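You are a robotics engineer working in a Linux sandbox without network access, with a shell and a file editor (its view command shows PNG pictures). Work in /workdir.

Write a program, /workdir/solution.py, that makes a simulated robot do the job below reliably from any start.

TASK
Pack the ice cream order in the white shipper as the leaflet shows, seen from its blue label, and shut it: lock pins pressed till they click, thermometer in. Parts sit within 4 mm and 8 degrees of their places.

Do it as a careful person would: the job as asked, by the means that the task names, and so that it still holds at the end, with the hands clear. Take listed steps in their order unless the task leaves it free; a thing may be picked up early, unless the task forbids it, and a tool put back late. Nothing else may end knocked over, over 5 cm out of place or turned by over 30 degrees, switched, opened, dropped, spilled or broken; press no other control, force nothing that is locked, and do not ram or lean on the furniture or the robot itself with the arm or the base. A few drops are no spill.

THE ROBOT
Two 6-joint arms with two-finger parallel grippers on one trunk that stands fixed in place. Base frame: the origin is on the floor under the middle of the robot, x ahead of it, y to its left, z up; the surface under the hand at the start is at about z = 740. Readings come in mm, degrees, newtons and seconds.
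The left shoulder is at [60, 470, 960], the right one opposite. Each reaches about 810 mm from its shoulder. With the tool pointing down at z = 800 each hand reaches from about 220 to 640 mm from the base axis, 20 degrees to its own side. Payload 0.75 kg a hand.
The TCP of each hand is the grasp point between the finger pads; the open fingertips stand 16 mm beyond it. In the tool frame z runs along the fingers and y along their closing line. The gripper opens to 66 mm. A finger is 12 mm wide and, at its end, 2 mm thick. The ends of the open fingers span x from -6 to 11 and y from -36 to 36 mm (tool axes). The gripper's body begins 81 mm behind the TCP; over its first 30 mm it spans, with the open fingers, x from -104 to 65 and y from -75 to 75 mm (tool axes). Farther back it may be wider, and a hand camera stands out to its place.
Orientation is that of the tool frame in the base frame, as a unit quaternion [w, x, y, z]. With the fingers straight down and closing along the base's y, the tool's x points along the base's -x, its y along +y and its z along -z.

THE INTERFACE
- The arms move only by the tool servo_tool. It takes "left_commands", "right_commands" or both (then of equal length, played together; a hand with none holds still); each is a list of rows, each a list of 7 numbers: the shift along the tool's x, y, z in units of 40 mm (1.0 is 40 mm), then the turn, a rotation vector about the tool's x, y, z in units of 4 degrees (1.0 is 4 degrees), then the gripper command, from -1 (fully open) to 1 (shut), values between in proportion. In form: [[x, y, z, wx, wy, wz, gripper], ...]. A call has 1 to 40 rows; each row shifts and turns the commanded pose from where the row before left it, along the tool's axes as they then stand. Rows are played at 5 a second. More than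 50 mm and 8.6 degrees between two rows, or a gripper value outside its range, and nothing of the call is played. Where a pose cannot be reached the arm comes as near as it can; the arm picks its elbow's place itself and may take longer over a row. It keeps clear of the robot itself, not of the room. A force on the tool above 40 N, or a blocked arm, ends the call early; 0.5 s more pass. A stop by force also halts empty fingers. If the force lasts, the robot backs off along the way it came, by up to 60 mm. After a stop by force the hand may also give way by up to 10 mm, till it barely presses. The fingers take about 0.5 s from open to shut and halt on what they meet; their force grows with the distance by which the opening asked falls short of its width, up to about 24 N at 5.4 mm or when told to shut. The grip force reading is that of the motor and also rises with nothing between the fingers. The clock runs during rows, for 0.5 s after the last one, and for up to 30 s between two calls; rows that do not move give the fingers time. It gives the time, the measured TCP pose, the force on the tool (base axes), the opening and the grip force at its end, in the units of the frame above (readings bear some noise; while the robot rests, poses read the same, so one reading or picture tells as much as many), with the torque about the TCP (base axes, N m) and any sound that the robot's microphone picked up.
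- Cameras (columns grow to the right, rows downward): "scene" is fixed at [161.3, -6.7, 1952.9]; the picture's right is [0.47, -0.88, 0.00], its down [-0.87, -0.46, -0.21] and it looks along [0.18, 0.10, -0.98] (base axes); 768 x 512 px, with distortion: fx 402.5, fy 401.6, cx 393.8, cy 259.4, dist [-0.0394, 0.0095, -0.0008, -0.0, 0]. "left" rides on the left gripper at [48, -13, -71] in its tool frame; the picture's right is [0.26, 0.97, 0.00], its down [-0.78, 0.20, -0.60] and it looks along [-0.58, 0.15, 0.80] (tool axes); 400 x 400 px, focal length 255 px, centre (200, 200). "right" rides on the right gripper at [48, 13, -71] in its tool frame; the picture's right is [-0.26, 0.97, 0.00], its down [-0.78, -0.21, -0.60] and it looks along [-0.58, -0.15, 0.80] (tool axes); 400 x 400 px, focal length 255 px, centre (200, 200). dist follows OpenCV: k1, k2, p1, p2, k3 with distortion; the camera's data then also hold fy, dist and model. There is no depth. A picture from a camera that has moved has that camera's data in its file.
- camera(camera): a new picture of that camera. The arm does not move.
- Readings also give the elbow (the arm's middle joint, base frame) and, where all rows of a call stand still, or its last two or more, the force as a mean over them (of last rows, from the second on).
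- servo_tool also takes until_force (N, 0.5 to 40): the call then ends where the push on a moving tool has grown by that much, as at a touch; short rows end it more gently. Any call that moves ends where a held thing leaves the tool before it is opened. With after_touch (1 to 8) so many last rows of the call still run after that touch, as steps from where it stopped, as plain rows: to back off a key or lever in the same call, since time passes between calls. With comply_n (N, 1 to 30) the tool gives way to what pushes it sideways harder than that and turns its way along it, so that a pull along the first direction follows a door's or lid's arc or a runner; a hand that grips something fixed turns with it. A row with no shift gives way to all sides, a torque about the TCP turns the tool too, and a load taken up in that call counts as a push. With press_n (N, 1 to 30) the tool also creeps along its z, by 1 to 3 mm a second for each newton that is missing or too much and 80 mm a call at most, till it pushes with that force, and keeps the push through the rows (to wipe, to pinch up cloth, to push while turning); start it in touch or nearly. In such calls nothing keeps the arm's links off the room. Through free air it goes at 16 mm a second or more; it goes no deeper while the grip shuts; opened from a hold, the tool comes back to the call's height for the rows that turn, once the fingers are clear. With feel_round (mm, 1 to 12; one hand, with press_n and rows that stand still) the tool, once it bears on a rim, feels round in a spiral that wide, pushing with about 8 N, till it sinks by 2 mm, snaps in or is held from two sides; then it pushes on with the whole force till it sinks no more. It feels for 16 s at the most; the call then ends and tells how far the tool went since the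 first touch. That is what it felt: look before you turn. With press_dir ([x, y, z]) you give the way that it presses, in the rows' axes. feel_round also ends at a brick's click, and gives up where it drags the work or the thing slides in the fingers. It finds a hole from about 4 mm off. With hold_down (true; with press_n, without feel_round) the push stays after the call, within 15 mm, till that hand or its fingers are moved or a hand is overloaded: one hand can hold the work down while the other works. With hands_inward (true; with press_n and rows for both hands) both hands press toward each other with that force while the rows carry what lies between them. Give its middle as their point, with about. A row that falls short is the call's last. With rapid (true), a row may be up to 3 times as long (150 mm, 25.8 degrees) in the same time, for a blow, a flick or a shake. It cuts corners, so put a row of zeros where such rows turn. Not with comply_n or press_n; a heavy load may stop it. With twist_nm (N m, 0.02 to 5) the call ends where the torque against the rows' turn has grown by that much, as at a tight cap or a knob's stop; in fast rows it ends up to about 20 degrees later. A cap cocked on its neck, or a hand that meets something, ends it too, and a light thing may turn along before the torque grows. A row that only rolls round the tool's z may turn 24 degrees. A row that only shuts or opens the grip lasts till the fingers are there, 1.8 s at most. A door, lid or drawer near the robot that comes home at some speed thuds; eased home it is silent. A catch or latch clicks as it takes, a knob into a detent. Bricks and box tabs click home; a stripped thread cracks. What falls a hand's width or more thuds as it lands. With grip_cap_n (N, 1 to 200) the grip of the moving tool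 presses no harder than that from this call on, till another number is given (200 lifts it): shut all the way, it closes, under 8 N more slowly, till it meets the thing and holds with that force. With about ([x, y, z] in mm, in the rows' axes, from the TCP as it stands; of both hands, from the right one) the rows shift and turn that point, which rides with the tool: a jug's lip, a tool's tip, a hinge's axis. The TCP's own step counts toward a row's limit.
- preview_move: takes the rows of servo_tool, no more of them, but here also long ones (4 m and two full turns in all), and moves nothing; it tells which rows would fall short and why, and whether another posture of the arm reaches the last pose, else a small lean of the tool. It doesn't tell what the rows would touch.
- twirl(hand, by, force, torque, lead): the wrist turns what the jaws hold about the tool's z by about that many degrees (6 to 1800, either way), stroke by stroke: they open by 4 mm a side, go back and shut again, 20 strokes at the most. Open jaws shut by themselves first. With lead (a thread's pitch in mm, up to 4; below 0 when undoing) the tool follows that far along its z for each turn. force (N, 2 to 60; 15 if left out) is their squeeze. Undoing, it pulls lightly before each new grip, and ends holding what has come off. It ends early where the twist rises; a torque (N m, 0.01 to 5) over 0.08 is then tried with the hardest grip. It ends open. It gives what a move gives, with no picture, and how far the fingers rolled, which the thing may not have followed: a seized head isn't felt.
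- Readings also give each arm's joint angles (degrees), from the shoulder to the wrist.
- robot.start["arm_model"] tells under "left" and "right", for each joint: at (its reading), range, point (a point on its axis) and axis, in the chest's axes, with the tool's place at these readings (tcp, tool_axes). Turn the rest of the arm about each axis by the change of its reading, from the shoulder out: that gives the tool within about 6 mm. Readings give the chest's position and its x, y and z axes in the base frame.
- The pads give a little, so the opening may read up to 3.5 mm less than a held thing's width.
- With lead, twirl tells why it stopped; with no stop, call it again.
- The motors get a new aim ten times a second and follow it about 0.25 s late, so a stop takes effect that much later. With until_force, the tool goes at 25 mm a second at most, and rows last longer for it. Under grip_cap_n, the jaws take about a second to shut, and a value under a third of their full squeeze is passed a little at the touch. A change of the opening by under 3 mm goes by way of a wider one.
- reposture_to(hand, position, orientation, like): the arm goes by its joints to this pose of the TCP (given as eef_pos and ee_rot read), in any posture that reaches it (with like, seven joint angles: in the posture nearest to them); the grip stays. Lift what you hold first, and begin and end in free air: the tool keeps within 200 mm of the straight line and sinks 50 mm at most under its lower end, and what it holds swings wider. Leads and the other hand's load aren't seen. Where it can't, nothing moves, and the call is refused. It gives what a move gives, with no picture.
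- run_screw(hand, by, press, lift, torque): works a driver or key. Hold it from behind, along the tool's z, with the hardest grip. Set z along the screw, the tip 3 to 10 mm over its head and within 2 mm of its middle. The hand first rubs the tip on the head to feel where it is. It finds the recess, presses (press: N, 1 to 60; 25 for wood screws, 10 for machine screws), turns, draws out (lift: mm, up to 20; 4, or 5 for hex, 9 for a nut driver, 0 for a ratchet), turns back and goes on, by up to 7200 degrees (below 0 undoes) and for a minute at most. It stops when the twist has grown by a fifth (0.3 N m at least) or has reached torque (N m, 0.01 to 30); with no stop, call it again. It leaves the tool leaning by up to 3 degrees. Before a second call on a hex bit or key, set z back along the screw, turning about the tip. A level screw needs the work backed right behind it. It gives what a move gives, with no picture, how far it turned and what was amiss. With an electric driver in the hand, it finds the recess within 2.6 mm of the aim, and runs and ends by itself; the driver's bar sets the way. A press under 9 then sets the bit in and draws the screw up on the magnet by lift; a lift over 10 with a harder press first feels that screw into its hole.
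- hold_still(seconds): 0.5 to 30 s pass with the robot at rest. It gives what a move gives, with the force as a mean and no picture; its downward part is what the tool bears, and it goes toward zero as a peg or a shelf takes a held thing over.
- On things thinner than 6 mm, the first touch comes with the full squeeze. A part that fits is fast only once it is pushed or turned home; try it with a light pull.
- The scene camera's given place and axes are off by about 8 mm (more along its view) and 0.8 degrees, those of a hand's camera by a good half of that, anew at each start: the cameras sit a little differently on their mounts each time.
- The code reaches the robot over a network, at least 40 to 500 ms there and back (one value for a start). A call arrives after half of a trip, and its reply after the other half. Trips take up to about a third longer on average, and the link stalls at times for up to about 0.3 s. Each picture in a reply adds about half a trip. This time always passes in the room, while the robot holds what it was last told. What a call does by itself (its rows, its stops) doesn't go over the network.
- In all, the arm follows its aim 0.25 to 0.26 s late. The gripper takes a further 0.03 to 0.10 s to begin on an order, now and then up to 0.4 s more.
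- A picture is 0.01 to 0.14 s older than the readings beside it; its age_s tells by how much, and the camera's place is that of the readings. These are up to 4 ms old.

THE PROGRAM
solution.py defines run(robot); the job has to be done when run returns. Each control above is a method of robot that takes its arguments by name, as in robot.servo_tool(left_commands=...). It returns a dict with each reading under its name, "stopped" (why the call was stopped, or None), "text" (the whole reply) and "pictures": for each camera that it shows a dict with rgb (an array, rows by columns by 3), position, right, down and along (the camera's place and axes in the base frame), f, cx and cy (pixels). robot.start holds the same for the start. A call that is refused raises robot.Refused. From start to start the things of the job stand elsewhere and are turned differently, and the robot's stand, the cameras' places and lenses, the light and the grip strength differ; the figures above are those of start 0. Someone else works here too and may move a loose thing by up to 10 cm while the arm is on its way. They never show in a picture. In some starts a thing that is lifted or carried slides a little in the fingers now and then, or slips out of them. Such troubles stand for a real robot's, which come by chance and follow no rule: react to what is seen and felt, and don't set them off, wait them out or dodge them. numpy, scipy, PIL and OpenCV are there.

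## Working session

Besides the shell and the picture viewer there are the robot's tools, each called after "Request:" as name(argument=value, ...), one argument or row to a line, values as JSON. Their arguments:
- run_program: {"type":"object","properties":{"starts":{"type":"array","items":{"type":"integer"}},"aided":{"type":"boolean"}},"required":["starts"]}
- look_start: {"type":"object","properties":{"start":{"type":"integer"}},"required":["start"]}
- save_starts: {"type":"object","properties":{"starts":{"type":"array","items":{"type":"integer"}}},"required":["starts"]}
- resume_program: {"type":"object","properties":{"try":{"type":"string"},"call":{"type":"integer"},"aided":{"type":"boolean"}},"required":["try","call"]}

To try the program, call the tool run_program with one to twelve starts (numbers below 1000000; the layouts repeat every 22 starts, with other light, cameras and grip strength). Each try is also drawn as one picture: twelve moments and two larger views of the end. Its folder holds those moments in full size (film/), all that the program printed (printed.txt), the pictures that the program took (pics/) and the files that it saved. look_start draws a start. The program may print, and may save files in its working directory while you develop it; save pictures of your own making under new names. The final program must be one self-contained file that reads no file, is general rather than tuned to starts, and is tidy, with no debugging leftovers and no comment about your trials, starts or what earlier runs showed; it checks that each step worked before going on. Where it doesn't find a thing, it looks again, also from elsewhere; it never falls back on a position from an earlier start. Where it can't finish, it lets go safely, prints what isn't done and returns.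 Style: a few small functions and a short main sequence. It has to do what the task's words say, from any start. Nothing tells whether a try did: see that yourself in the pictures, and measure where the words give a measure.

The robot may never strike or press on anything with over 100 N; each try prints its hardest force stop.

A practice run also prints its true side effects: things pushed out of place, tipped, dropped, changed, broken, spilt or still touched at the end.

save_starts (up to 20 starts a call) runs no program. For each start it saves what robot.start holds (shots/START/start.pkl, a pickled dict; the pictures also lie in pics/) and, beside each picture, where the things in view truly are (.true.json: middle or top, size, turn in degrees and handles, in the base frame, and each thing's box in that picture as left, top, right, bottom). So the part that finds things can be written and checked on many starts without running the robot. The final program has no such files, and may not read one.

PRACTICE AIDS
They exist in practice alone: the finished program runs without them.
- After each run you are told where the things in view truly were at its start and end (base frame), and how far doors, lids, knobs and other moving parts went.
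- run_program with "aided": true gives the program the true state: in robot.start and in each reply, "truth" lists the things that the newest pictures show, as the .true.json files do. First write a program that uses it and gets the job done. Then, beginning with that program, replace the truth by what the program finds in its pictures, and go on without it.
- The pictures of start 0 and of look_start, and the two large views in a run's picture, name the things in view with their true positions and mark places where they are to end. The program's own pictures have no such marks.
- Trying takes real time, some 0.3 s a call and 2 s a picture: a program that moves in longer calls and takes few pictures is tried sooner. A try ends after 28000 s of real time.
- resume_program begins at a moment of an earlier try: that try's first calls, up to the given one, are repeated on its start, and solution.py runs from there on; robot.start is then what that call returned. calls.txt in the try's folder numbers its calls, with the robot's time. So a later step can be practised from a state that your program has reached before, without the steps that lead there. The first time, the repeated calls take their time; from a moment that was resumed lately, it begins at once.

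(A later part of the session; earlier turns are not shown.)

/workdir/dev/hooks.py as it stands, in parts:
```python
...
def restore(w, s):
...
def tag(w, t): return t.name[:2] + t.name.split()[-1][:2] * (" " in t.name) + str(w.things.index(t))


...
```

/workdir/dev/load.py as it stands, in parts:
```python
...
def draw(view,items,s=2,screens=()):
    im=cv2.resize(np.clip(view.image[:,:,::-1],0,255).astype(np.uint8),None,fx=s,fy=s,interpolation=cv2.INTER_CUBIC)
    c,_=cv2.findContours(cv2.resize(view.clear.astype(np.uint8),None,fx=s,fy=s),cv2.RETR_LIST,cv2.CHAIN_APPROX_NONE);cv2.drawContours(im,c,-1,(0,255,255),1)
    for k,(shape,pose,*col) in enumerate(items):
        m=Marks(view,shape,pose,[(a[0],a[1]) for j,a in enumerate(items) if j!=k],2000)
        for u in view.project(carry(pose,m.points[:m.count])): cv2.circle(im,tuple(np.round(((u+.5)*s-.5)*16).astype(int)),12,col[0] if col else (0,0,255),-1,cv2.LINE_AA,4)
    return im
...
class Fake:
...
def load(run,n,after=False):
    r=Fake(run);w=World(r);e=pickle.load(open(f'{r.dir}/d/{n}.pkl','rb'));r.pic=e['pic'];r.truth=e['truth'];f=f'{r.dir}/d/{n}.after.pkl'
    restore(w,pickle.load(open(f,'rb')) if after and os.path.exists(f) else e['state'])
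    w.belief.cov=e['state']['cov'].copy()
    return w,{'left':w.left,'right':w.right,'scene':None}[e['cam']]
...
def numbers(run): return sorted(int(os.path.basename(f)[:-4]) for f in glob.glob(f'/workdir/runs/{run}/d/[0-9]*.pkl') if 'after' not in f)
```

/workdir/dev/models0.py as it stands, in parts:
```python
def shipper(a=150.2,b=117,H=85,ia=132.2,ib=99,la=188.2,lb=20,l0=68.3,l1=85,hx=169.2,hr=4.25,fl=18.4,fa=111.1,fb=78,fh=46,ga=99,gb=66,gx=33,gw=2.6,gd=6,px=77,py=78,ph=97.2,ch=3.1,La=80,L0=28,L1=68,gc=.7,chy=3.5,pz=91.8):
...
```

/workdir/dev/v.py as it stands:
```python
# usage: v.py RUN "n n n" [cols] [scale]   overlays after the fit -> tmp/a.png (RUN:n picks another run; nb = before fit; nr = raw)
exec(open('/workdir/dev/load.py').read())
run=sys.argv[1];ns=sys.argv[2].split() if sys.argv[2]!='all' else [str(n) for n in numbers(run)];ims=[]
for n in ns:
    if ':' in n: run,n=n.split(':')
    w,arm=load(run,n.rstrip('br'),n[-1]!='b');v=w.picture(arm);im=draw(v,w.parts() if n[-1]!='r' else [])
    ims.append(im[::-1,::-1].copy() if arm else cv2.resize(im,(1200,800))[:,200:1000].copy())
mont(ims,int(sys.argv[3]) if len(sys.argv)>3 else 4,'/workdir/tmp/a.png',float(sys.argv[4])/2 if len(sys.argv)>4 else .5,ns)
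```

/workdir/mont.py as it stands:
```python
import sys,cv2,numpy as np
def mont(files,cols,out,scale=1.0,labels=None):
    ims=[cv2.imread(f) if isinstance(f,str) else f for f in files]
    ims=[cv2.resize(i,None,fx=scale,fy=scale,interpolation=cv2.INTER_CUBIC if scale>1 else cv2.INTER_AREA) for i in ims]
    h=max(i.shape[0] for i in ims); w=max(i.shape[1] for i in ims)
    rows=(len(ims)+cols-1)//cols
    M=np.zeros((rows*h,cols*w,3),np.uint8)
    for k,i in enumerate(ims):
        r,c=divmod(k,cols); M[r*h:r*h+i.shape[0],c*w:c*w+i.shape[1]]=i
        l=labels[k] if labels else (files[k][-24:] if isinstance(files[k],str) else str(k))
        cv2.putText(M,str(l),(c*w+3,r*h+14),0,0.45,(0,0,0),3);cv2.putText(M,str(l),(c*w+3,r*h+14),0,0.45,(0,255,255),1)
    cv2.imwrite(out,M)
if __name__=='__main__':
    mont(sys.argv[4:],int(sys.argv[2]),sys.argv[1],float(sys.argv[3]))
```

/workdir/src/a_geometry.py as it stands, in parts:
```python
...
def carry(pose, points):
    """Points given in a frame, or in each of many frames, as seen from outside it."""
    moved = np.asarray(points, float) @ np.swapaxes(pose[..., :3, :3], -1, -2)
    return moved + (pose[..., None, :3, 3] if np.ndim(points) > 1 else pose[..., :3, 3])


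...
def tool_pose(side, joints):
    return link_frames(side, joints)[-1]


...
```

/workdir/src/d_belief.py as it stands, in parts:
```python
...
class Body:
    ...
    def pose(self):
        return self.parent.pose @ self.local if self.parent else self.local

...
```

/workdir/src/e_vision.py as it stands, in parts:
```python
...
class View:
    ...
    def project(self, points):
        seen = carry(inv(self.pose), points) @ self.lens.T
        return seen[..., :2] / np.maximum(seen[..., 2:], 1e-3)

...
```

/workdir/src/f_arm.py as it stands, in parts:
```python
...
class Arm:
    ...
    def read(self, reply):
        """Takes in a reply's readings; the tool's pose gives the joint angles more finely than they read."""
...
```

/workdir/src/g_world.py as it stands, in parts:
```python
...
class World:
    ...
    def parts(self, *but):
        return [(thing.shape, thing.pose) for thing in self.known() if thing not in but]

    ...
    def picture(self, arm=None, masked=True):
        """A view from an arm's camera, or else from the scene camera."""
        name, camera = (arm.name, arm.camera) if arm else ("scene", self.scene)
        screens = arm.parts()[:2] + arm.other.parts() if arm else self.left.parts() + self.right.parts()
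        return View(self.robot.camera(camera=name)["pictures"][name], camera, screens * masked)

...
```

Request:
run_program(
  starts=[7,17],
  aided=true,
)

```text
start 7: the program ran to its end; ended at 347 s after 116 calls; force stops 0; side effects: fo long is still touched; picture: runs/013_start7/film.png
truly, at the start (base frame, mm): insulated shipper middle [528.0, 278.0, 788.0], turned -93.0 degrees; shipper lid middle [475.0, 617.0, 768.0], turned 1.0 degrees; slim ice brick middle [549.0, 10.0, 789.0], turned 0.0 degrees; slim ice brick middle [549.0, -40.0, 789.0], turned 0.0 degrees; slim ice brick middle [549.0, -90.0, 789.0], turned 0.0 degrees; slim ice brick middle [549.0, -140.0, 789.0], turned 0.0 degrees; strawberry ice cream cup middle [323.0, -249.0, 766.0], turned -180.0 degrees; strawberry ice cream cup middle [340.0, -110.0, 774.0], turned -3.0 degrees; chocolate ice cream cup middle [629.0, -271.0, 766.0], turned -143.0 degrees; chocolate ice cream cup middle [419.0, 10.0, 774.0], turned -90.0 degrees; pistachio ice cream cup middle [341.0, 10.0, 774.0], turned -40.0 degrees; pistachio ice cream cup middle [425.0, -110.0, 774.0], turned 97.0 degrees; long card divider middle [356.0, 290.0, 768.0], turned -90.0 degrees; short card divider middle [314.0, 368.0, 768.0], turned -90.0 degrees; short card divider middle [314.0, 212.0, 768.0], turned -90.0 degrees; dial thermometer middle [359.0, 422.0, 778.0], turned -90.0 degrees
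truly, at the end (base frame, mm): insulated shipper middle [530.0, 278.0, 788.0], turned -93.0 degrees; shipper lid middle [475.0, 617.0, 768.0], turned 1.0 degrees; slim ice brick middle [549.0, 10.0, 789.0], turned 0.0 degrees; slim ice brick middle [549.0, -40.0, 789.0], turned 0.0 degrees; slim ice brick middle [549.0, -90.0, 789.0], turned 0.0 degrees; strawberry ice cream cup middle [340.0, -110.0, 774.0], turned -3.0 degrees; chocolate ice cream cup middle [629.0, -271.0, 766.0], turned -143.0 degrees; chocolate ice cream cup middle [419.0, 10.0, 774.0], turned -90.0 degrees; pistachio ice cream cup middle [341.0, 10.0, 774.0], turned -40.0 degrees; pistachio ice cream cup middle [425.0, -110.0, 774.0], turned 97.0 degrees; long card divider middle [527.0, 277.0, 829.0], turned -93.0 degrees; short card divider middle [314.0, 368.0, 768.0], turned -90.0 degrees; short card divider middle [314.0, 212.0, 768.0], turned -90.0 degrees; dial thermometer middle [359.0, 422.0, 778.0], turned -90.0 degrees; lock pin middle [355.0, 126.0, 771.0], turned -21.0 degrees; lock pin middle [258.0, 54.0, 763.0], turned 75.0 degrees
the long divider does not go in

start 17: the program ran to its end; ended at 403 s after 179 calls; force stops 0; side effects: none; picture: runs/013_start17/film.png
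truly, at the start (base frame, mm): insulated shipper middle [531.0, 264.0, 788.0], turned -87.0 degrees; shipper lid middle [474.0, 662.0, 768.0], turned -90.0 degrees; slim ice brick middle [549.0, 10.0, 789.0], turned 0.0 degrees; slim ice brick middle [549.0, -40.0, 789.0], turned 0.0 degrees; slim ice brick middle [549.0, -90.0, 789.0], turned 0.0 degrees; slim ice brick middle [549.0, -140.0, 789.0], turned 0.0 degrees; strawberry ice cream cup middle [341.0, -65.0, 774.0], turned -90.0 degrees; strawberry ice cream cup middle [419.0, -140.0, 774.0], turned -115.0 degrees; chocolate ice cream cup middle [320.0, -263.0, 766.0], turned -136.0 degrees; chocolate ice cream cup middle [419.0, 10.0, 774.0], turned -90.0 degrees; pistachio ice cream cup middle [341.0, 10.0, 774.0], turned -40.0 degrees; pistachio ice cream cup middle [548.0, -277.0, 766.0], turned 72.0 degrees; long card divider middle [356.0, 290.0, 768.0], turned -90.0 degrees; short card divider middle [314.0, 368.0, 768.0], turned -90.0 degrees; short card divider middle [314.0, 212.0, 768.0], turned -90.0 degrees; dial thermometer middle [299.0, 508.0, 769.0], turned -172.0 degrees
truly, at the end (base frame, mm): insulated shipper middle [531.0, 264.0, 788.0], turned -87.0 degrees; shipper lid middle [474.0, 662.0, 768.0], turned -90.0 degrees; slim ice brick middle [549.0, 10.0, 789.0], turned 0.0 degrees; slim ice brick middle [549.0, -40.0, 789.0], turned 0.0 degrees; slim ice brick middle [549.0, -90.0, 789.0], turned 0.0 degrees; slim ice brick middle [549.0, -140.0, 789.0], turned 0.0 degrees; strawberry ice cream cup middle [564.0, 331.0, 784.0], turned 20.0 degrees; strawberry ice cream cup middle [419.0, -140.0, 774.0], turned -115.0 degrees; chocolate ice cream cup middle [320.0, -263.0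, 766.0], turned -136.0 degrees; chocolate ice cream cup middle [419.0, 10.0, 774.0], turned -90.0 degrees; pistachio ice cream cup middle [341.0, 10.0, 774.0], turned -40.0 degrees; pistachio ice cream cup middle [548.0, -277.0, 766.0], turned 72.0 degrees; long card divider middle [531.0, 264.0, 778.0], turned -87.0 degrees; short card divider middle [533.0, 231.0, 778.0], turned 3.0 degrees; short card divider middle [530.0, 298.0, 778.0], turned 2.0 degrees; dial thermometer middle [299.0, 508.0, 769.0], turned -172.0 degrees
the strawberry cup has moved
```

```bash
cd /workdir && grep -v "look\|offset\|furniture\|fingers" runs/013_start7/notes.txt | cut -c1-170 | head -120
```

```text
[34 86s] candidate strawberry cup 0.59 [ 321.33 -248.31  740.      0.      0.      8.58]
[36 95s] colour 20 16.38
[36 95s] candidate strawberry cup 0.56 [ 339.69 -108.23  748.      0.      0.      0.92]
[38 107s] colour 20 19.28
[38 107s] candidate chocolate cup 0.44 [ 628.78 -274.54  740.      0.      0.     -9.49]
[40 120s] colour 20 16.49
[40 120s] candidate chocolate cup 0.41 [422.5    9.82 748.     0.     0.    -6.77]
[42 133s] colour 20 17.12
[42 133s] candidate pistachio cup 0.52 [342.41  11.27 748.     0.     0.     2.95]
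[44 144s] colour 20 18.0
[44 144s] candidate pistachio cup 0.5 [ 424.46 -110.    748.      0.      0.     -1.38]
[46 154s] colour 20 14.76
[46 154s] candidate lock pin 0.39 [366.24 135.21 748.     0.     0.     4.36]
[48 164s] colour 20 18.87
[48 164s] candidate lock pin 0.36 [259.25  55.29 740.     0.     0.   -17.02]
[50 172s] colour 20 16.67
[50 172s] candidate thermometer 0.28 [364.28 429.49 749.    -0.    -0.   -90.32]
[52 183s] colour 0 0.0
[54 186s] colour 20 17.0
[54 186s] CHECKPOINT long divider
[54 186s] plan long divider left 0.42 direct
[59 196s] at grasp [-0.48 -0.04 -0.16 -0.01 -0.03 -0.07] [ 31.67  21.   119.95   0.03  39.03 -58.89]
[61 198s] gripped 3.0
[66 209s] over [ 0.07 -0.2  45.62  0.07  0.2   0.18] in hand [ 0.54  0.01 -0.18  0.04 -0.32  0.03]
[69 211s] over [ 0.25  0.42 35.73  0.07  0.    0.03] in hand [ 0.65 -0.07 -0.58  0.02 -0.43  0.07]
[70 213s] lower [ 1.25  1.57 26.11  0.5  -0.25  0.25]
[71 215s] lower [-0.06  1.09 15.79  0.31 -0.09 -0.04]
[72 217s] lower [-0.05  3.07 14.48  1.   -0.18  0.27]
[73 224s] wiggled [ 0.94  3.68 14.63  0.78 -0.26  1.01]
[74 226s] lower [ 1.18  4.45 14.49  1.3  -0.4   0.61]
[75 232s] wiggled [ 1.34  3.86 14.29  0.54 -0.2   1.13]
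[76 234s] lower [ 1.57  4.7  14.17  1.41 -0.51  0.64]
[77 241s] wiggled [ 1.63  4.29 14.09  0.48 -0.24  1.19]
[78 243s] lower [ 1.86  4.95 13.88  1.49 -0.46  0.82]
[79 250s] wiggled [ 1.96  3.92 14.    0.37 -0.12  1.25]
[83 255s] over [ 0.98 -0.51 47.17  0.2   0.02 -0.2 ] in hand [ 3.17 -0.   -1.57 -0.03 -7.94 -0.12]
[87 258s] over [ 0.51  0.35 35.69  0.22 -0.   -0.05] in hand [ 3.4   0.03 -1.53 -0.07 -8.15 -0.2 ]
[88 260s] lower [-0.29  0.45 23.88  0.17 -0.17  0.13]
[89 262s] lower [-0.8   1.55 14.47  0.37  0.19  0.21]
[90 264s] lower [-0.52  2.32 14.08  0.78 -0.01  0.1 ]
[91 271s] wiggled [ 0.11  1.97 13.99  0.15 -0.01  0.48]
[92 273s] lower [ 0.19  2.5  13.81  0.71  0.11  0.13]
[93 280s] wiggled [ 0.81  2.11 13.8   0.1   0.03  0.42]
[94 282s] lower [ 0.93  2.49 13.67  0.8  -0.09  0.04]
[95 288s] wiggled [ 1.45  2.09 13.55  0.27 -0.13  0.7 ]
[96 290s] lower [ 1.41  2.58 13.37  0.78 -0.08  0.12]
[97 297s] wiggled [ 2.26  3.33 13.17  0.06  0.01  0.81]
[101 302s] over [-0.16  0.92 48.89  0.13 -0.09  0.24] in hand [  5.45   0.07  -2.47  -0.11 -15.62  -0.14]
[105 306s] over [ 0.56  0.04 34.2   0.01 -0.05 -0.09] in hand [  5.76   0.05  -2.44  -0.02 -16.57   0.02]
[106 308s] lower [ 0.53  0.76 23.34  0.25 -0.36 -0.21]
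[107 309s] lower [-0.36  1.15 13.98  0.52 -0.12 -0.31]
[108 311s] lower [-0.42  2.28 13.9   0.81 -0.19 -0.04]
[109 318s] wiggled [-0.08  1.99 13.89  0.52 -0.03  0.09]
[110 320s] lower [-0.03  2.42 13.74  0.97 -0.1  -0.16]
[111 327s] wiggled [ 0.44  2.02 13.62  0.29 -0.16  0.22]
[112 329s] lower [ 0.33  2.39 13.45  0.94 -0.06  0.07]
[113 336s] wiggled [ 0.7   1.99 13.32  0.2  -0.11  0.25]
[114 338s] lower [ 0.58  2.37 13.24  1.01 -0.11 -0.11]
[115 344s] wiggled [ 1.01  2.28 13.08  0.09  0.17  0.61]
[116 347s] TROUBLE the long divider does not go in
[116 347s] END real 315 cpu 86
```

```bash
cd /workdir && grep look runs/013_start7/notes.txt | sed -n '22,34p' | cut -c1-150; grep -v "offset\|furniture\|fingers\|colour\|candid" runs/013_start17/notes.txt | sed -n '23,200p' | grep -v look | cut -c1-150; tail -8 runs/013_start17/notes.txt| cut -c1-150; python dev/v.py 013_start7 "56 58 67 68 81 82" 3 1.3
```

```text
[54 186s] look L sh0:85 dira2:90 lodi4:93 shdi6:97 li1:94 lopi17:77 brtr3:92 th19:79 icbr7:93
[56 191s] look L dira2:83 brtr3:79 sh0:72 lodi4:92 shdi6:96 picu15:87 chcu14:85 stcu12:62 icbr7:90 shdi5:98 icbr9:94 icbr8:94 picu16:91 icbr10:100 lop
[58 193s] look L dira2:86 lodi4:90 sh0:71 brtr3:98 chcu14:79 shdi5:100 lopi17:60 picu15:87 shdi6:100
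[64 207s] look R sh0:88 dira2:88 li1:99 shdi5:94 th19:91 lodi4:96
[65 207s] look L sh0:66 icbr7:67 lodi4:84
[67 209s] look R sh0:89 dira2:79 li1:100 shdi5:94 th19:86 lodi4:97
[68 209s] look L sh0:67 lodi4:86
[81 253s] look R sh0:88 dira2:79 li1:100 shdi5:94 th19:91 lodi4:98
[82 253s] look L sh0:66 icbr7:0! lodi4:81
[84 255s] look R sh0:86 dira2:75 li1:100 shdi5:94 th19:91 lodi4:100
[85 255s] look L sh0:66 lodi4:84
[99 300s] look R sh0:89 dira2:79 li1:100 shdi5:94 th19:86 lodi4:93
[100 300s] look L sh0:66 lodi4:89
[54 193s] CHECKPOINT long divider
[54 193s] plan long divider left 0.33 direct
[61 206s] at grasp [ 0.57  0.42  0.13 -0.12  0.11 -0.45] [ 32.13  21.   120.04  -0.24  38.92 -57.52]
[63 209s] gripped 2.8
[69 222s] over [-0.38 -0.69 46.86  0.15  0.14 -0.17] in hand [-0.91 -0.06 -0.28 -0.16 -0.14 -0.12]
[74 228s] over [-0.35 -0.06 36.29 -0.06  0.07  0.  ] in hand [-0.78 -0.14 -0.41 -0.17 -0.33 -0.02]
[75 230s] lower [ 0.17  0.39 23.9  -0.    0.04 -0.06]
[76 232s] lower [ 0.41  1.13 10.   -0.08  0.07 -0.09]
[77 233s] lower [ 0.69  1.22  0.5  -0.13  0.01  0.02]
[83 240s] misfit long divider 1.14 0.14
[83 240s] VERDICT long divider [0.05 1.   0.  ] tilt 0
[83 240s] CHECKPOINT short divider
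[83 240s] plan short divider left 0.28 direct
[91 254s] at grasp [ 0.04  1.53 -1.43 -0.41 -0.17  0.29] [ 17.67  10.63 138.25   0.07  30.68 -72.94]
[93 257s] gripped 2.8
[97 265s] over [-0.57  0.92 58.56 -0.09  0.07 -0.14] in hand [ 0.42  0.19  0.88  0.21  0.27 -0.14]
[103 271s] over [-0.55 -0.84 48.17 -0.01  0.1  -0.02] in hand [ 0.42  0.17  0.75  0.16  0.3  -0.17]
[104 273s] lower [-0.73  0.38 33.67  0.03  0.06  0.05]
[105 275s] lower [-0.72  0.38 20.06  0.04  0.1   0.03]
[106 277s] lower [-0.84  1.02  5.66  0.08  0.13  0.08]
[107 278s] lower [ 1.58 -0.52  0.77 -0.2  -0.36  0.13]
[113 285s] misfit short divider 1.46 4.02
[113 285s] VERDICT short divider [0.06 0.27 0.  ] tilt 0
[113 285s] CHECKPOINT short divider
[113 285s] plan short divider left 0.13 direct
[121 304s] at grasp [ 0.3  -0.33  1.21  0.03  0.03 -0.22] [ 43.03  20.86 120.63  -0.    38.55 -47.12]
[123 306s] gripped 2.8
[128 322s] over [-0.92  0.2  60.35 -0.28 -0.21  0.08] in hand [ 0.04  0.06 -1.49  0.11 -0.04 -0.04]
[131 324s] over [-0.3   0.08 46.36 -0.08  0.01 -0.2 ] in hand [ 0.12  0.06 -1.65  0.14 -0.33 -0.05]
[132 326s] lower [ 0.34 -0.12 31.87 -0.06  0.04 -0.21]
[133 327s] lower [ 0.39 -0.64 18.08 -0.07  0.04 -0.08]
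[134 329s] lower [-0.21  0.4   4.17 -0.02  0.08 -0.12]
[135 331s] lower [ 1.01 -0.12  0.67 -0.14 -0.11 -0.09]
[141 338s] misfit short divider 0.9 0.23
[141 338s] VERDICT short divider [-1.01  0.78  0.  ] tilt 0
[141 338s] CHECKPOINT strawberry cup
[141 338s] plan strawberry cup left 1.11 direct
[149 356s] at grasp [ 0.55  1.    0.75  0.04  0.15 -0.07] [62.28 56.23 48.91  0.22 64.44 -0.81]
[151 359s] gripped 52.4
[156 374s] over [ 1.17  0.46 60.55  0.23 -0.19  0.  ] in hand [-0.55  0.76  1.18  0.78  0.44  0.15]
[163 383s] over [ 0.35 -0.98 50.04 -0.18  0.06  0.02] in hand [-0.6   0.88  1.36  0.88  0.44  0.15]
[164 384s] lower [ 0.65  0.12 34.55  0.22 -0.17  0.18]
[165 386s] lower [-0.89  1.65 18.59  0.2  -0.1  -0.01]
[166 388s] lower [ 0.17  1.55  3.23  0.16  0.01 -0.16]
[167 390s] lower [-1.97 -2.58  0.15 -0.36  0.4  -0.05]
[174 396s] misfit strawberry cup 3.56 7.44
[174 396s] CHECKPOINT strawberry cup
[174 396s] plan strawberry cup left 1.1 direct
[179 402s] TROUBLE the strawberry cup has moved
[179 402s] END real 343 cpu 98
[174 396s] misfit strawberry cup 3.56 7.44
[174 396s] CHECKPOINT strawberry cup
[174 396s] plan strawberry cup left 1.1 direct
[176 400s] look L sh0:73 stcu12:56 shdi6:93 lodi4:92 shdi5:81
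[178 402s] look L sh0:69 stcu12:48! shdi6:96 lodi4:92 shdi5:89
[179 402s] look L sh0:67 stcu12:48! shdi6:94 lodi4:93 shdi5:89
[179 402s] TROUBLE the strawberry cup has moved
[179 402s] END real 343 cpu 98
```

View /workdir/tmp/a.png

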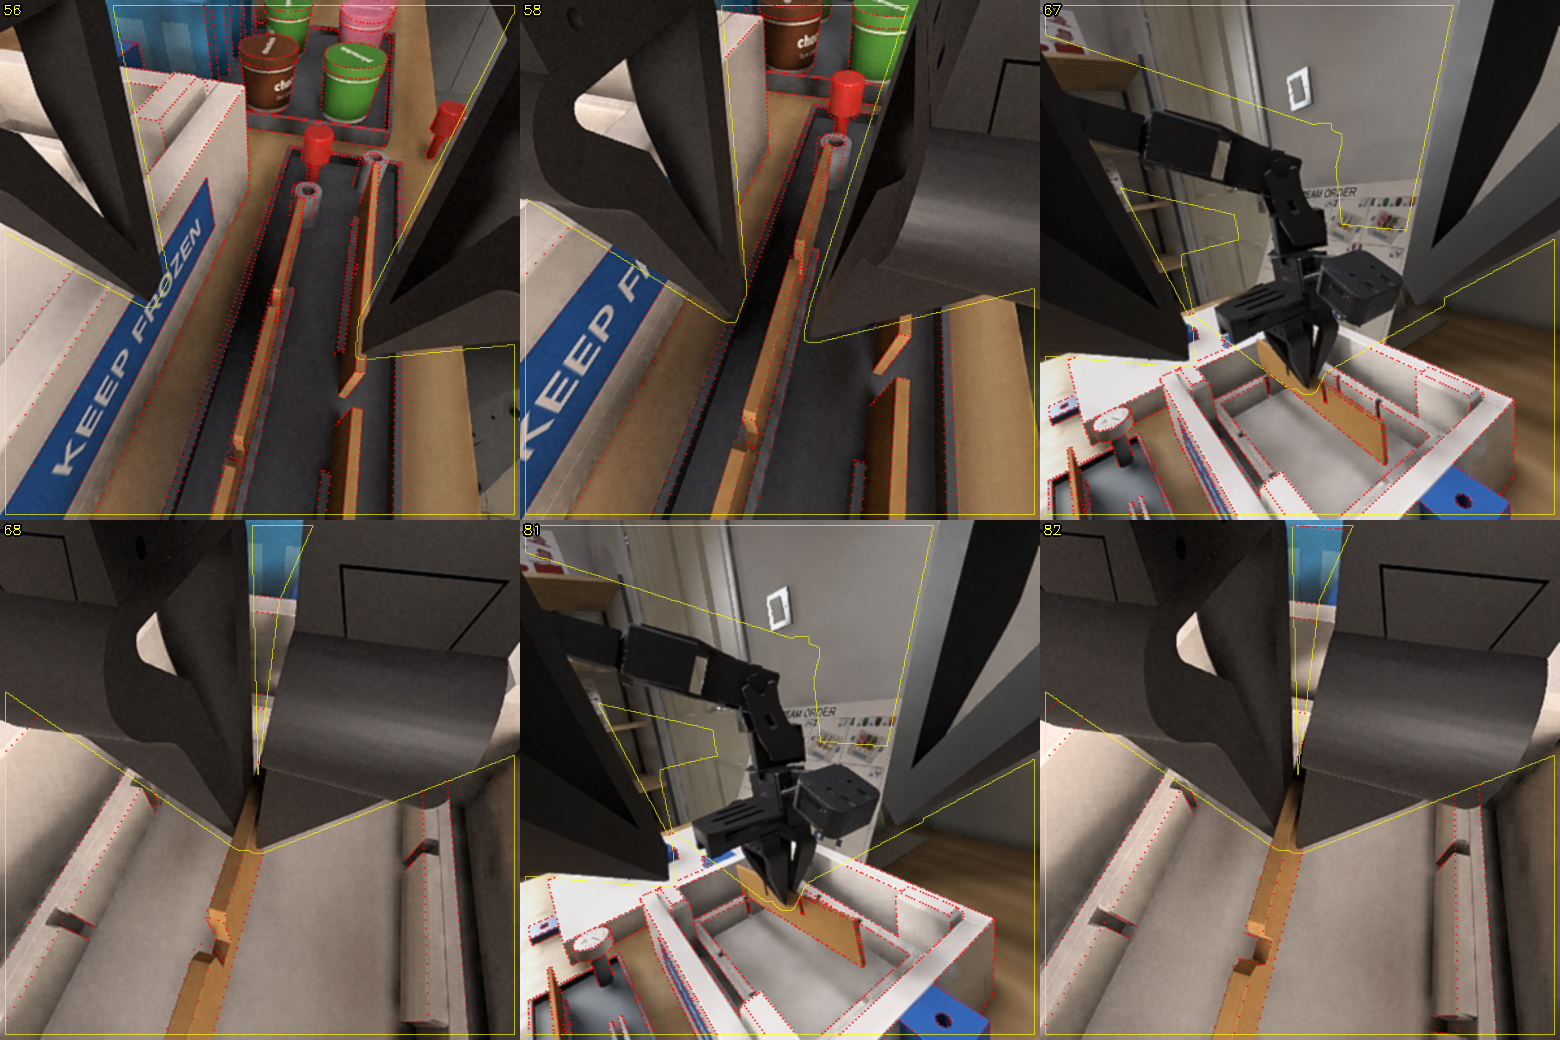

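```bash
cd /workdir && cat > dev/held.py <<'E'
# belief minus truth of the held thing, relative to the shipper, per picture
exec(open('/workdir/dev/load.py').read())
for run in sys.argv[1:]:
  r=Fake(run);w=World(r)
  for n in numbers(run):
    f=f'{r.dir}/d/{n}.after.pkl'
    if not os.path.exists(f): continue
    restore(w,pickle.load(open(f,'rb')));t=w.left.held or w.right.held
    if t:
        e=pickle.load(open(f'{r.dir}/d/{n}.pkl','rb'));T=e['truth'];S=[q for q in T if 'insul' in q['name']][0];c=[q for q in T if all(k in q["name"] for k in t.name.split())]
        if c and e['cam']=='left':
            q=min(c,key=lambda q:norm(q['centre']-t.middle));R=w.shipper.pose[:3,:3].T
            print(n,tag(w,t),'bel',R@(t.middle-w.shipper.middle),'err',R@(t.middle-w.shipper.middle-q['centre']+S['centre']),'play',w.belief.mean[w.left.play])
E
python dev/held.py 013_start7 013_start17; python dev/v.py 013_start17 "146 148 158 173 174 178" 3 1.3
```

```text
65 lodi4 bel [ 0.38  0.38 43.69] err [ 0.38  0.38 -0.31] play [ 0.02 -0.02 -0.02 -0.04  0.01  0.  ]
68 lodi4 bel [ 0.66 -0.11 35.84] err [ 0.66 -0.11  0.84] play [ 0.03 -0.01 -0.03  0.01 -0.02  0.02]
82 lodi4 bel [-0.49 -1.61 40.68] err [-0.6   0.39 -0.32] play [ 0.01 -0.01 -0.01 -0.01 -0.    0.01]
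85 lodi4 bel [ 0.97 -0.19 36.76] err [-0.03 -0.25 -0.24] play [ 0.    0.   -0.03 -0.   -0.01  0.03]
100 lodi4 bel [-0.54 -1.11 39.83] err [-0.6  -0.12 -0.17] play [ 0.01 -0.02  0.   -0.02  0.03  0.01]
103 lodi4 bel [ 0.28  1.41 37.3 ] err [-0.61 -0.64  0.3 ] play [ 0.02  0.12 -0.04 -0.01 -0.11 -0.01]
67 lodi4 bel [-0.54 -0.89 44.16] err [1.49 0.03 0.16] play [-0.02 -0.02 -0.01 -0.05  0.01  0.01]
72 lodi4 bel [-0.6  -0.29 36.71] err [ 1.44  0.63 -0.29] play [-0.    0.01  0.   -0.03  0.01  0.02]
96 shdi5 bel [34.53 -1.44 55.29] err [ 0.56 -0.13  0.29] play [ 0.02  0.01 -0.02  0.05 -0.03  0.02]
99 shdi5 bel [32.3  -0.43 48.23] err [ 0.29 -0.21  0.23] play [-0.    0.   -0.01  0.03 -0.02  0.01]
127 shdi6 bel [-34.44   0.44  55.01] err [0.57 0.1  0.01] play [-0.01  0.03  0.01  0.04  0.    0.01]
130 shdi6 bel [-33.55  -1.07  49.95] err [ 0.54  0.64 -0.05] play [-0.01  0.01  0.02  0.01  0.02 -0.  ]
155 stcu12 bel [-68.11  34.73  62.22] err [ 0.69  1.14 -0.78] play [-0.02 -0.01 -0.03  0.02 -0.03  0.03]
159 stcu12 bel [-67.3   33.75  56.68] err [ 0.6   1.33 -0.32] play [ 0.02 -0.01 -0.01  0.02 -0.01  0.01]Traceback (most recent call last):
  File "/workdir/dev/v.py", line 6, in <module>
    w,arm=load(run,n.rstrip('br'),n[-1]!='b');v=w.picture(arm);im=draw(v,w.parts() if n[-1]!='r' else [])
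          ~~~~^^^^^^^^^^^^^^^^^^^^^^^^^^^^^^^
  File "<string>", line 20, in load
FileNotFoundError: [Errno 2] No such file or directory: '/workdir/runs/013_start17/d/148.pkl'
```

View /workdir/tmp/a.png

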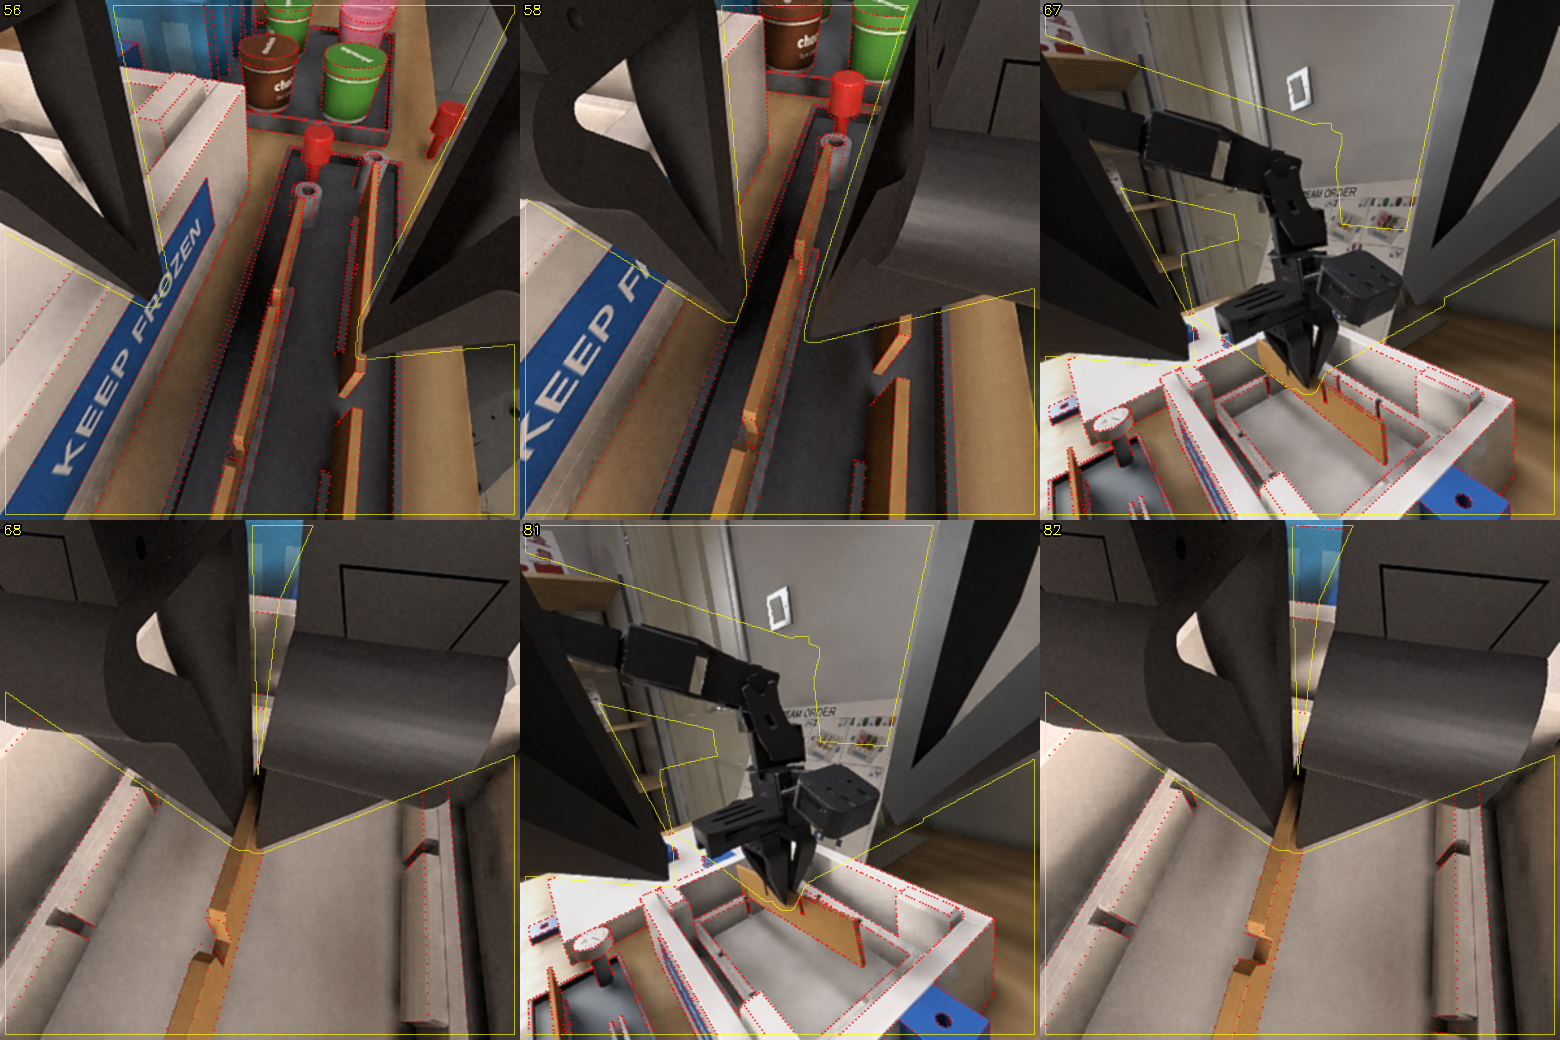

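```bash
cd /workdir && cat > dev/v.py <<'E'
# usage: v.py RUN "n n n" [cols] [scale]   overlays after the fit -> tmp/a.png (RUN:n picks another run; nb = before fit; nr = raw; n@u,v,h = zoom)
exec(open('/workdir/dev/load.py').read())
os.system('rm -f /workdir/tmp/a.png')
run=sys.argv[1];ns=sys.argv[2].split() if sys.argv[2]!='all' else [str(n) for n in numbers(run)];ims=[];labels=[]
for n in ns:
    if ':' in n: run,n=n.split(':')
    n,_,z=n.partition('@');k=min(numbers(run),key=lambda m:abs(m-int(n.rstrip('br'))+.1));labels.append(str(k))
    w,arm=load(run,k,n[-1]!='b');v=w.picture(arm);s=6 if z else 2;im=draw(v,w.parts() if n[-1]!='r' else [],s)
    if z:
        i,*p=z.split(',');t=w.things[int(i)];h=int(p[0]);c=v.project(carry(t.pose,[list(map(float,p[1:])) or t.shape.middle]))[0]
        im=cv2.resize(cv2.getRectSubPix(im,(2*h*s,)*2,tuple((c+.5)*s)),(800,800))
    ims.append(im[::-1,::-1].copy() if arm else im if z else cv2.resize(im,(1200,800))[:,200:1000].copy())
mont(ims,int(sys.argv[3]) if len(sys.argv)>3 else 4,'/workdir/tmp/a.png',float(sys.argv[4])/2 if len(sys.argv)>4 else .5,labels)
E
sed -i 's/n@u,v,h = zoom/n@thing,halfpx[,x,y,z] = zoom/' dev/v.py; python dev/v.py 013_start17 "013_start7:68r@0,45,-33,72,46 68@0,45,-33,72,46 013_start17:83r@0,30,105,0,46 83@0,30,105,0,46 145@12,110 145r@12,110 174@12,110 174r@12,110" 4 0.95
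```

```text
(no output)
```

View /workdir/tmp/a.png

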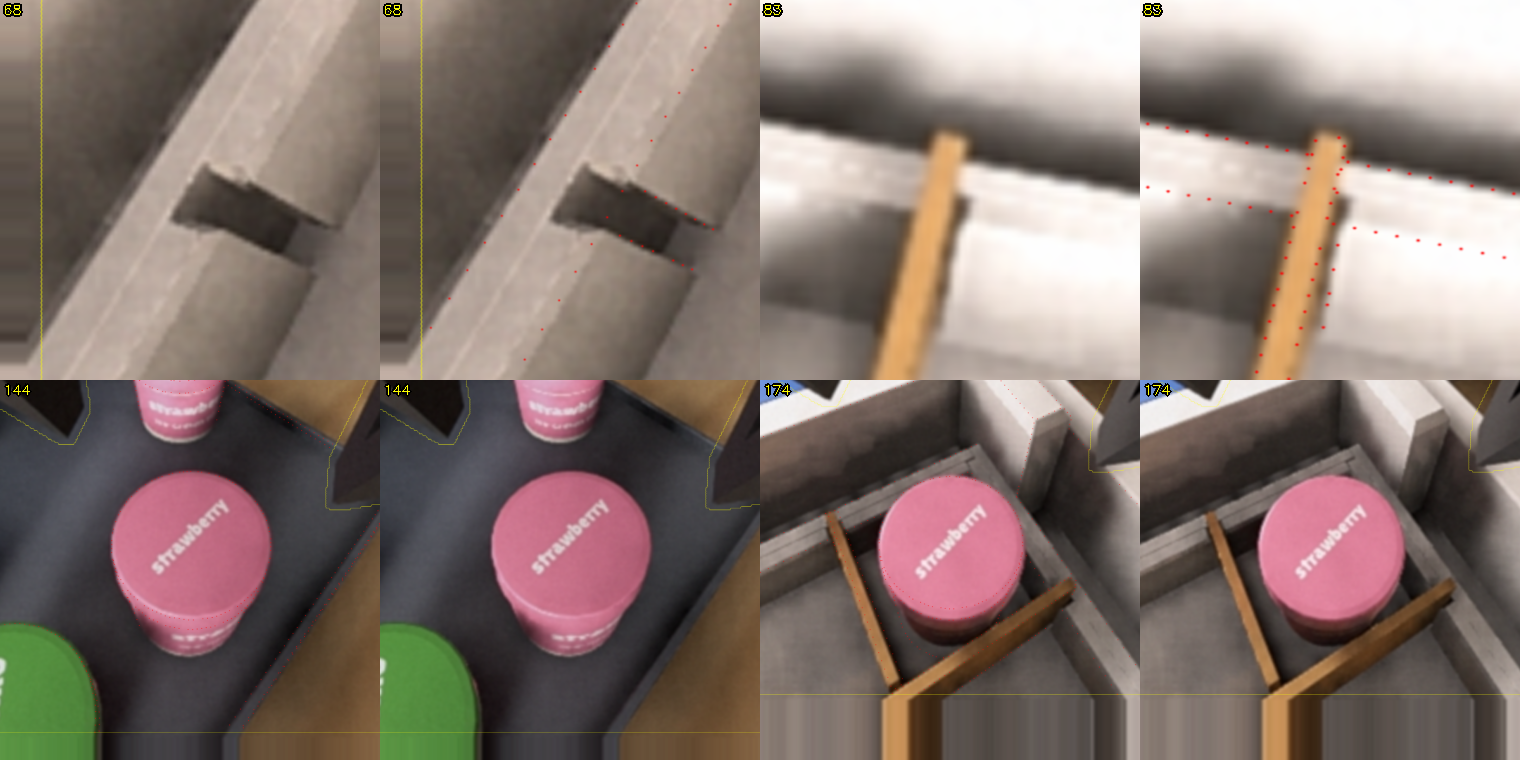

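```bash
cd /workdir && cat > dev/tm.py <<'E'
exec(open('/workdir/dev/load.py').read())
M=pickle.load(open(f'runs/{sys.argv[1]}/d/moves.pkl','rb'))
M=[m for m in M if m[0]==1][int(sys.argv[2]):int(sys.argv[3])]
for side,learn,start,goal,got,ways,sag,fr in M:
    k=[0,1,2,4]
    print(int(learn),'move',(goal-start)[k].round(1),'err',(goal-got)[k],'lag',(goal+sag+ways*fr-got)[k],'xyz',(tool_pose(1,got)-tool_pose(1,goal))[:3,3].round(1))
print(fr)
E
python dev/tm.py 013_start17 10 62
```

```text
1 move [-11.9  -7.5  13.6  -5.4] err [ 0.15 -0.28  0.15  0.08] lag [-0.   -2.29 -0.01 -0.08] xyz [ 0.8 -0.2 -1.3]
1 move [  3.  -13.4  23.   -6.8] err [-0.4   0.06  0.21 -0.04] lag [-0.15 -1.84  0.12 -0.16] xyz [-0.7 -2.2  1.2]
1 move [-46.2 -27.7  28.2  -2.3] err [-0.16  0.92 -0.32 -0.32] lag [-0.37 -0.56 -0.3  -0.46] xyz [-1.3  0.3  1.6]
1 move [ 44.    5.9 -23.5  13.1] err [-0.21 -0.6   0.41 -0.41] lag [-0.2   0.19 -0.88 -0.06] xyz [ 0.  -1.3 -1.2]
1 move [-18.9  29.8 -19.3  12. ] err [ 0.17 -0.02 -0.13  0.25] lag [-0.18  0.15 -0.13 -0.17] xyz [ 0.6  1.  -0.6]
1 move [ 0.3  4.9  1.5 -6.4] err [ 0.26 -0.04  0.03  0.01] lag [ 0.23  0.1  -0.03 -0.29] xyz [ 1.2  1.6 -0.1]
1 move [ 0.2  4.1  0.8 -4.8] err [ 0.22 -0.06 -0.09  0.23] lag [ 0.31  0.04 -0.14 -0.06] xyz [ 0.5  1.  -0.7]
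1 move [ 0.2 -0.1 -0.1  0.2] err [ 0.26 -0.05  0.55  0.11] lag [ 0.45 -2.03 -0.61  0.42] xyz [ 4.5 -0.9  1.5]
1 move [ 0.3 -0.1  0.5  0.1] err [ 0.03 -0.01 -0.03  0.08] lag [ 0.35 -2.01  0.04  0.44] xyz [ 0.4  0.5 -0.1]
1 move [ -7.9  18.7 -49.4  30.7] err [-0.01  0.24 -0.4  -0.04] lag [-0.03 -0.08 -0.35 -0.16] xyz [-1.5  1.   0.2]
1 move [-0.1  0.9  0.2 -1.1] err [-0.05  0.33 -0.6   0.27] lag [-0.08  0.13 -0.74  0.13] xyz [-1.8 -0.2  0.1]
1 move [-0.1  0.3 -0.6  0.3] err [-0.08  0.29 -0.36  0.14] lag [-0.13  0.24 -1.56  0.62] xyz [-0.8  0.3  0.9]
1 move [ 0.   1.3  0.1 -1.2] err [-0.01  0.06 -0.65  0.24] lag [ 0.09  0.15 -1.16  0.27] xyz [-2.3  1.3 -2.6]
1 move [-0.   0.1 -0.7  0.2] err [ 0.02  0.08  0.12 -0.29] lag [ 0.12  0.19 -1.4   0.33] xyz [-0.   0.3  1.3]
0 move [ 0.   1.2  0.7 -2. ] err [-0.02  0.04  0.26 -0.32] lag [ 0.08  0.19 -0.46 -0.27] xyz [ 0.4 -0.2  1.6]
0 move [-0.   1.2  0.7 -1.9] err [ 0.  -0.3  0.6 -0.4] lag [ 0.1  -0.16 -0.12 -0.35] xyz [ 1.2 -0.4  0.1]
0 move [ 0.   1.   1.  -2.1] err [ 0.01  0.08  0.81 -1.01] lag [ 0.11  0.22  0.1  -0.96] xyz [ 1.4 -0.6  4.5]
1 move [-0.  -2.4 -0.9  3.3] err [ 0.02 -0.42  0.17 -0.14] lag [ 0.12 -2.49 -1.29  0.34] xyz [-0.4  0.4 -3. ]
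1 move [ 0.  -4.8 -4.4  9.1] err [-0.01 -0.94  1.43 -0.63] lag [ 0.09 -3.21  0.04 -0.21] xyz [ 3.1 -1.4 -1.4]
1 move [ -6.5 -39.7  69.9 -30.4] err [ 0.29 -0.5   0.38  0.17] lag [ 0.2   0.01 -0.2   0.03] xyz [ 2.6  0.5 -1. ]
1 move [ 0.3  6.   2.3 -8.3] err [-0.07  0.09  0.36 -0.31] lag [ 0.31  0.34 -0.03 -0.37] xyz [ 1.8 -0.8  1.6]
1 move [-0.1  5.4  1.3 -6.6] err [-0.11 -0.34  0.16  0.25] lag [-0.09 -0.07 -0.06  0.04] xyz [ 1.  -0.6 -1.2]
1 move [-0.1 -0.3  0.2  0.2] err [-0.08  0.54  0.08  0.04] lag [-0.11 -1.68 -0.07  0.24] xyz [ 1.9 -1.6  2.7]
1 move [-0.1  0.5  0.1  0. ] err [ 0.16 -0.28  0.07 -0.03] lag [ 0.09 -0.01 -0.04  0.04] xyz [ 0.   1.4 -1.1]
1 move [ 0.2 -0.3  0.1 -0. ] err [0.13 0.3  0.01 0.13] lag [ 0.47 -1.76 -0.06  0.21] xyz [1.5 0.  1.4]
1 move [ 10.9  27.  -66.5  40.2] err [-0.17 -0.02  0.09 -0.25] lag [ 0.23 -0.34  0.02 -0.32] xyz [-1.2 -1.3  0.3]
1 move [-0.3  0.4  0.8 -1.5] err [ 0.09  0.22 -0.27  0.08] lag [ 0.09 -0.12 -0.3  -0.11] xyz [-0.6  0.6  0.6]
1 move [ 0.1  1.   0.5 -1.6] err [ 0.05  0.03 -0.39  0.44] lag [ 0.39 -0.2  -0.55  0.28] xyz [-0.5  0.3 -1.7]
1 move [ 0.   0.  -0.4  0.4] err [-0.03  0.05  0.11  0.06] lag [ 0.34 -1.25 -0.8   0.37] xyz [ 0.6 -0.9  1. ]
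1 move [-0.   0.1  0.1  0.1] err [-0.08  0.04  0.11 -0.27] lag [ 0.12 -0.17 -0.2   0.06] xyz [-0.6 -0.6  0.9]
1 move [-0.1  0.   0.1 -0.3] err [-0.09  0.04  0.18 -0.3 ] lag [-0.04 -1.25 -0.07 -0.32] xyz [-0.4 -0.8  1.2]
0 move [-0.1  1.1  0.9 -2.1] err [-0.    0.06 -0.21  0.08] lag [ 0.   -0.14 -0.38 -0.07] xyz [-0.7  0.3 -0.5]
0 move [-0.   1.3  0.4 -1.8] err [ 0.    0.11 -0.11 -0.1 ] lag [ 0.17 -0.09 -0.28 -0.26] xyz [-0.7  0.3  0.4]
0 move [ 0.   1.4  0.4 -1.8] err [ 0.05  0.08 -0.22 -0.01] lag [ 0.21 -0.13 -0.39 -0.16] xyz [-0.8  0.9 -0.3]
0 move [ 0.   1.1  0.  -1.3] err [ 0.03  0.47  0.08 -0.14] lag [ 0.36  0.26 -0.38 -0.3 ] xyz [ 1.4 -0.4  4.6]
1 move [ 0.  -2.4 -0.9  3.3] err [-0.03 -0.32 -0.2   0.04] lag [ 0.13 -2.71 -0.96  0.15] xyz [-1.5  0.8 -3.8]
1 move [ 0.  -5.  -4.2  9.2] err [-0.05  0.26 -0.71  0.35] lag [ 0.11 -2.27 -1.56  0.48] xyz [-1.9  0.6 -1.2]
1 move [ 14.4 -24.   47.  -22.6] err [-0.11 -0.3   0.48 -0.28] lag [ 0.22 -0.11  0.11 -0.32] xyz [ 1.  -1.5  0.1]
1 move [-0.2  4.7  2.2 -7.1] err [-0.23  0.25 -0.1  -0.24] lag [-0.26  0.27 -0.24 -0.41] xyz [-1.8 -0.5  1.1]
1 move [-0.1  4.5  0.5 -5.1] err [-0.1  -0.13 -0.15 -0.05] lag [-0.24 -0.01 -0.34 -0.33] xyz [-1.1  1.2 -1.2]
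1 move [-0.1 -0.2 -0.1 -0. ] err [0.07 0.12 0.38 0.18] lag [-0.12 -1.98 -0.65  0.08] xyz [ 3.4 -2.1  2. ]
1 move [0.1 0.1 0.4 0.2] err [-0.   -0.15 -0.09  0.19] lag [ 0.19 -0.05 -0.22  0.31] xyz [-0.3  0.3 -1.2]
1 move [-21.5  11.1 -38.2  27.2] err [ 0.22  0.24 -0.41  0.35] lag [ 0.06 -0.02 -0.59  0.11] xyz [-0.1  1.8  0. ]
1 move [ 0.3  0.8  0.2 -0.8] err [ 0.07  0.55 -0.56  0.27] lag [ 0.33  0.41 -0.94  0.19] xyz [-1.2  0.4  2. ]
1 move [ 0.   1.7 -0.3 -0.9] err [ 0.05  0.01 -0.18  0.15] lag [ 0.35  0.1  -1.35  0.21] xyz [-0.4  0.3 -0.8]
0 move [ 0.   1.4  0.5 -1.9] err [ 0.05 -0.11  0.1  -0.01] lag [ 0.2  -0.02 -0.58  0.12] xyz [ 0.4  0.  -0.5]
0 move [ 0.   1.3  0.7 -2. ] err [-0.01 -0.09  0.21 -0.14] lag [ 0.31  0.   -0.47 -0.01] xyz [ 0.4 -0.5  0.2]
0 move [-0.   1.3  0.6 -2. ] err [ 0.06  0.03 -0.03 -0.07] lag [ 0.22  0.11 -0.71  0.06] xyz [-0.2  0.5  0.1]
0 move [ 0.1  0.9  0.2 -1.1] err [ 0.08  0.45  0.2  -0.49] lag [ 0.4   0.53 -0.48 -0.36] xyz [0.9 0.1 4.6]
1 move [ 0.  -2.7 -0.8  3.5] err [-0.08 -0.15  0.05  0.02] lag [ 0.08 -2.31 -1.21  0.48] xyz [-0.  -0.1 -1. ]
1 move [ 0.  -5.5 -4.   9.4] err [ 0.01 -0.08 -0.03  0.04] lag [ 0.16 -2.3  -1.26  0.51] xyz [-0.1  0.1 -0.8]
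1 move [ 40.8  19.7 -31.7   1.2] err [-0.18  0.62 -0.75  0.12] lag [ 0.14  0.45 -2.    0.6 ] xyz [-2.7  0.6  2.2]
[0.17 1.14 0.29 0.15 0.17 0.17]
```

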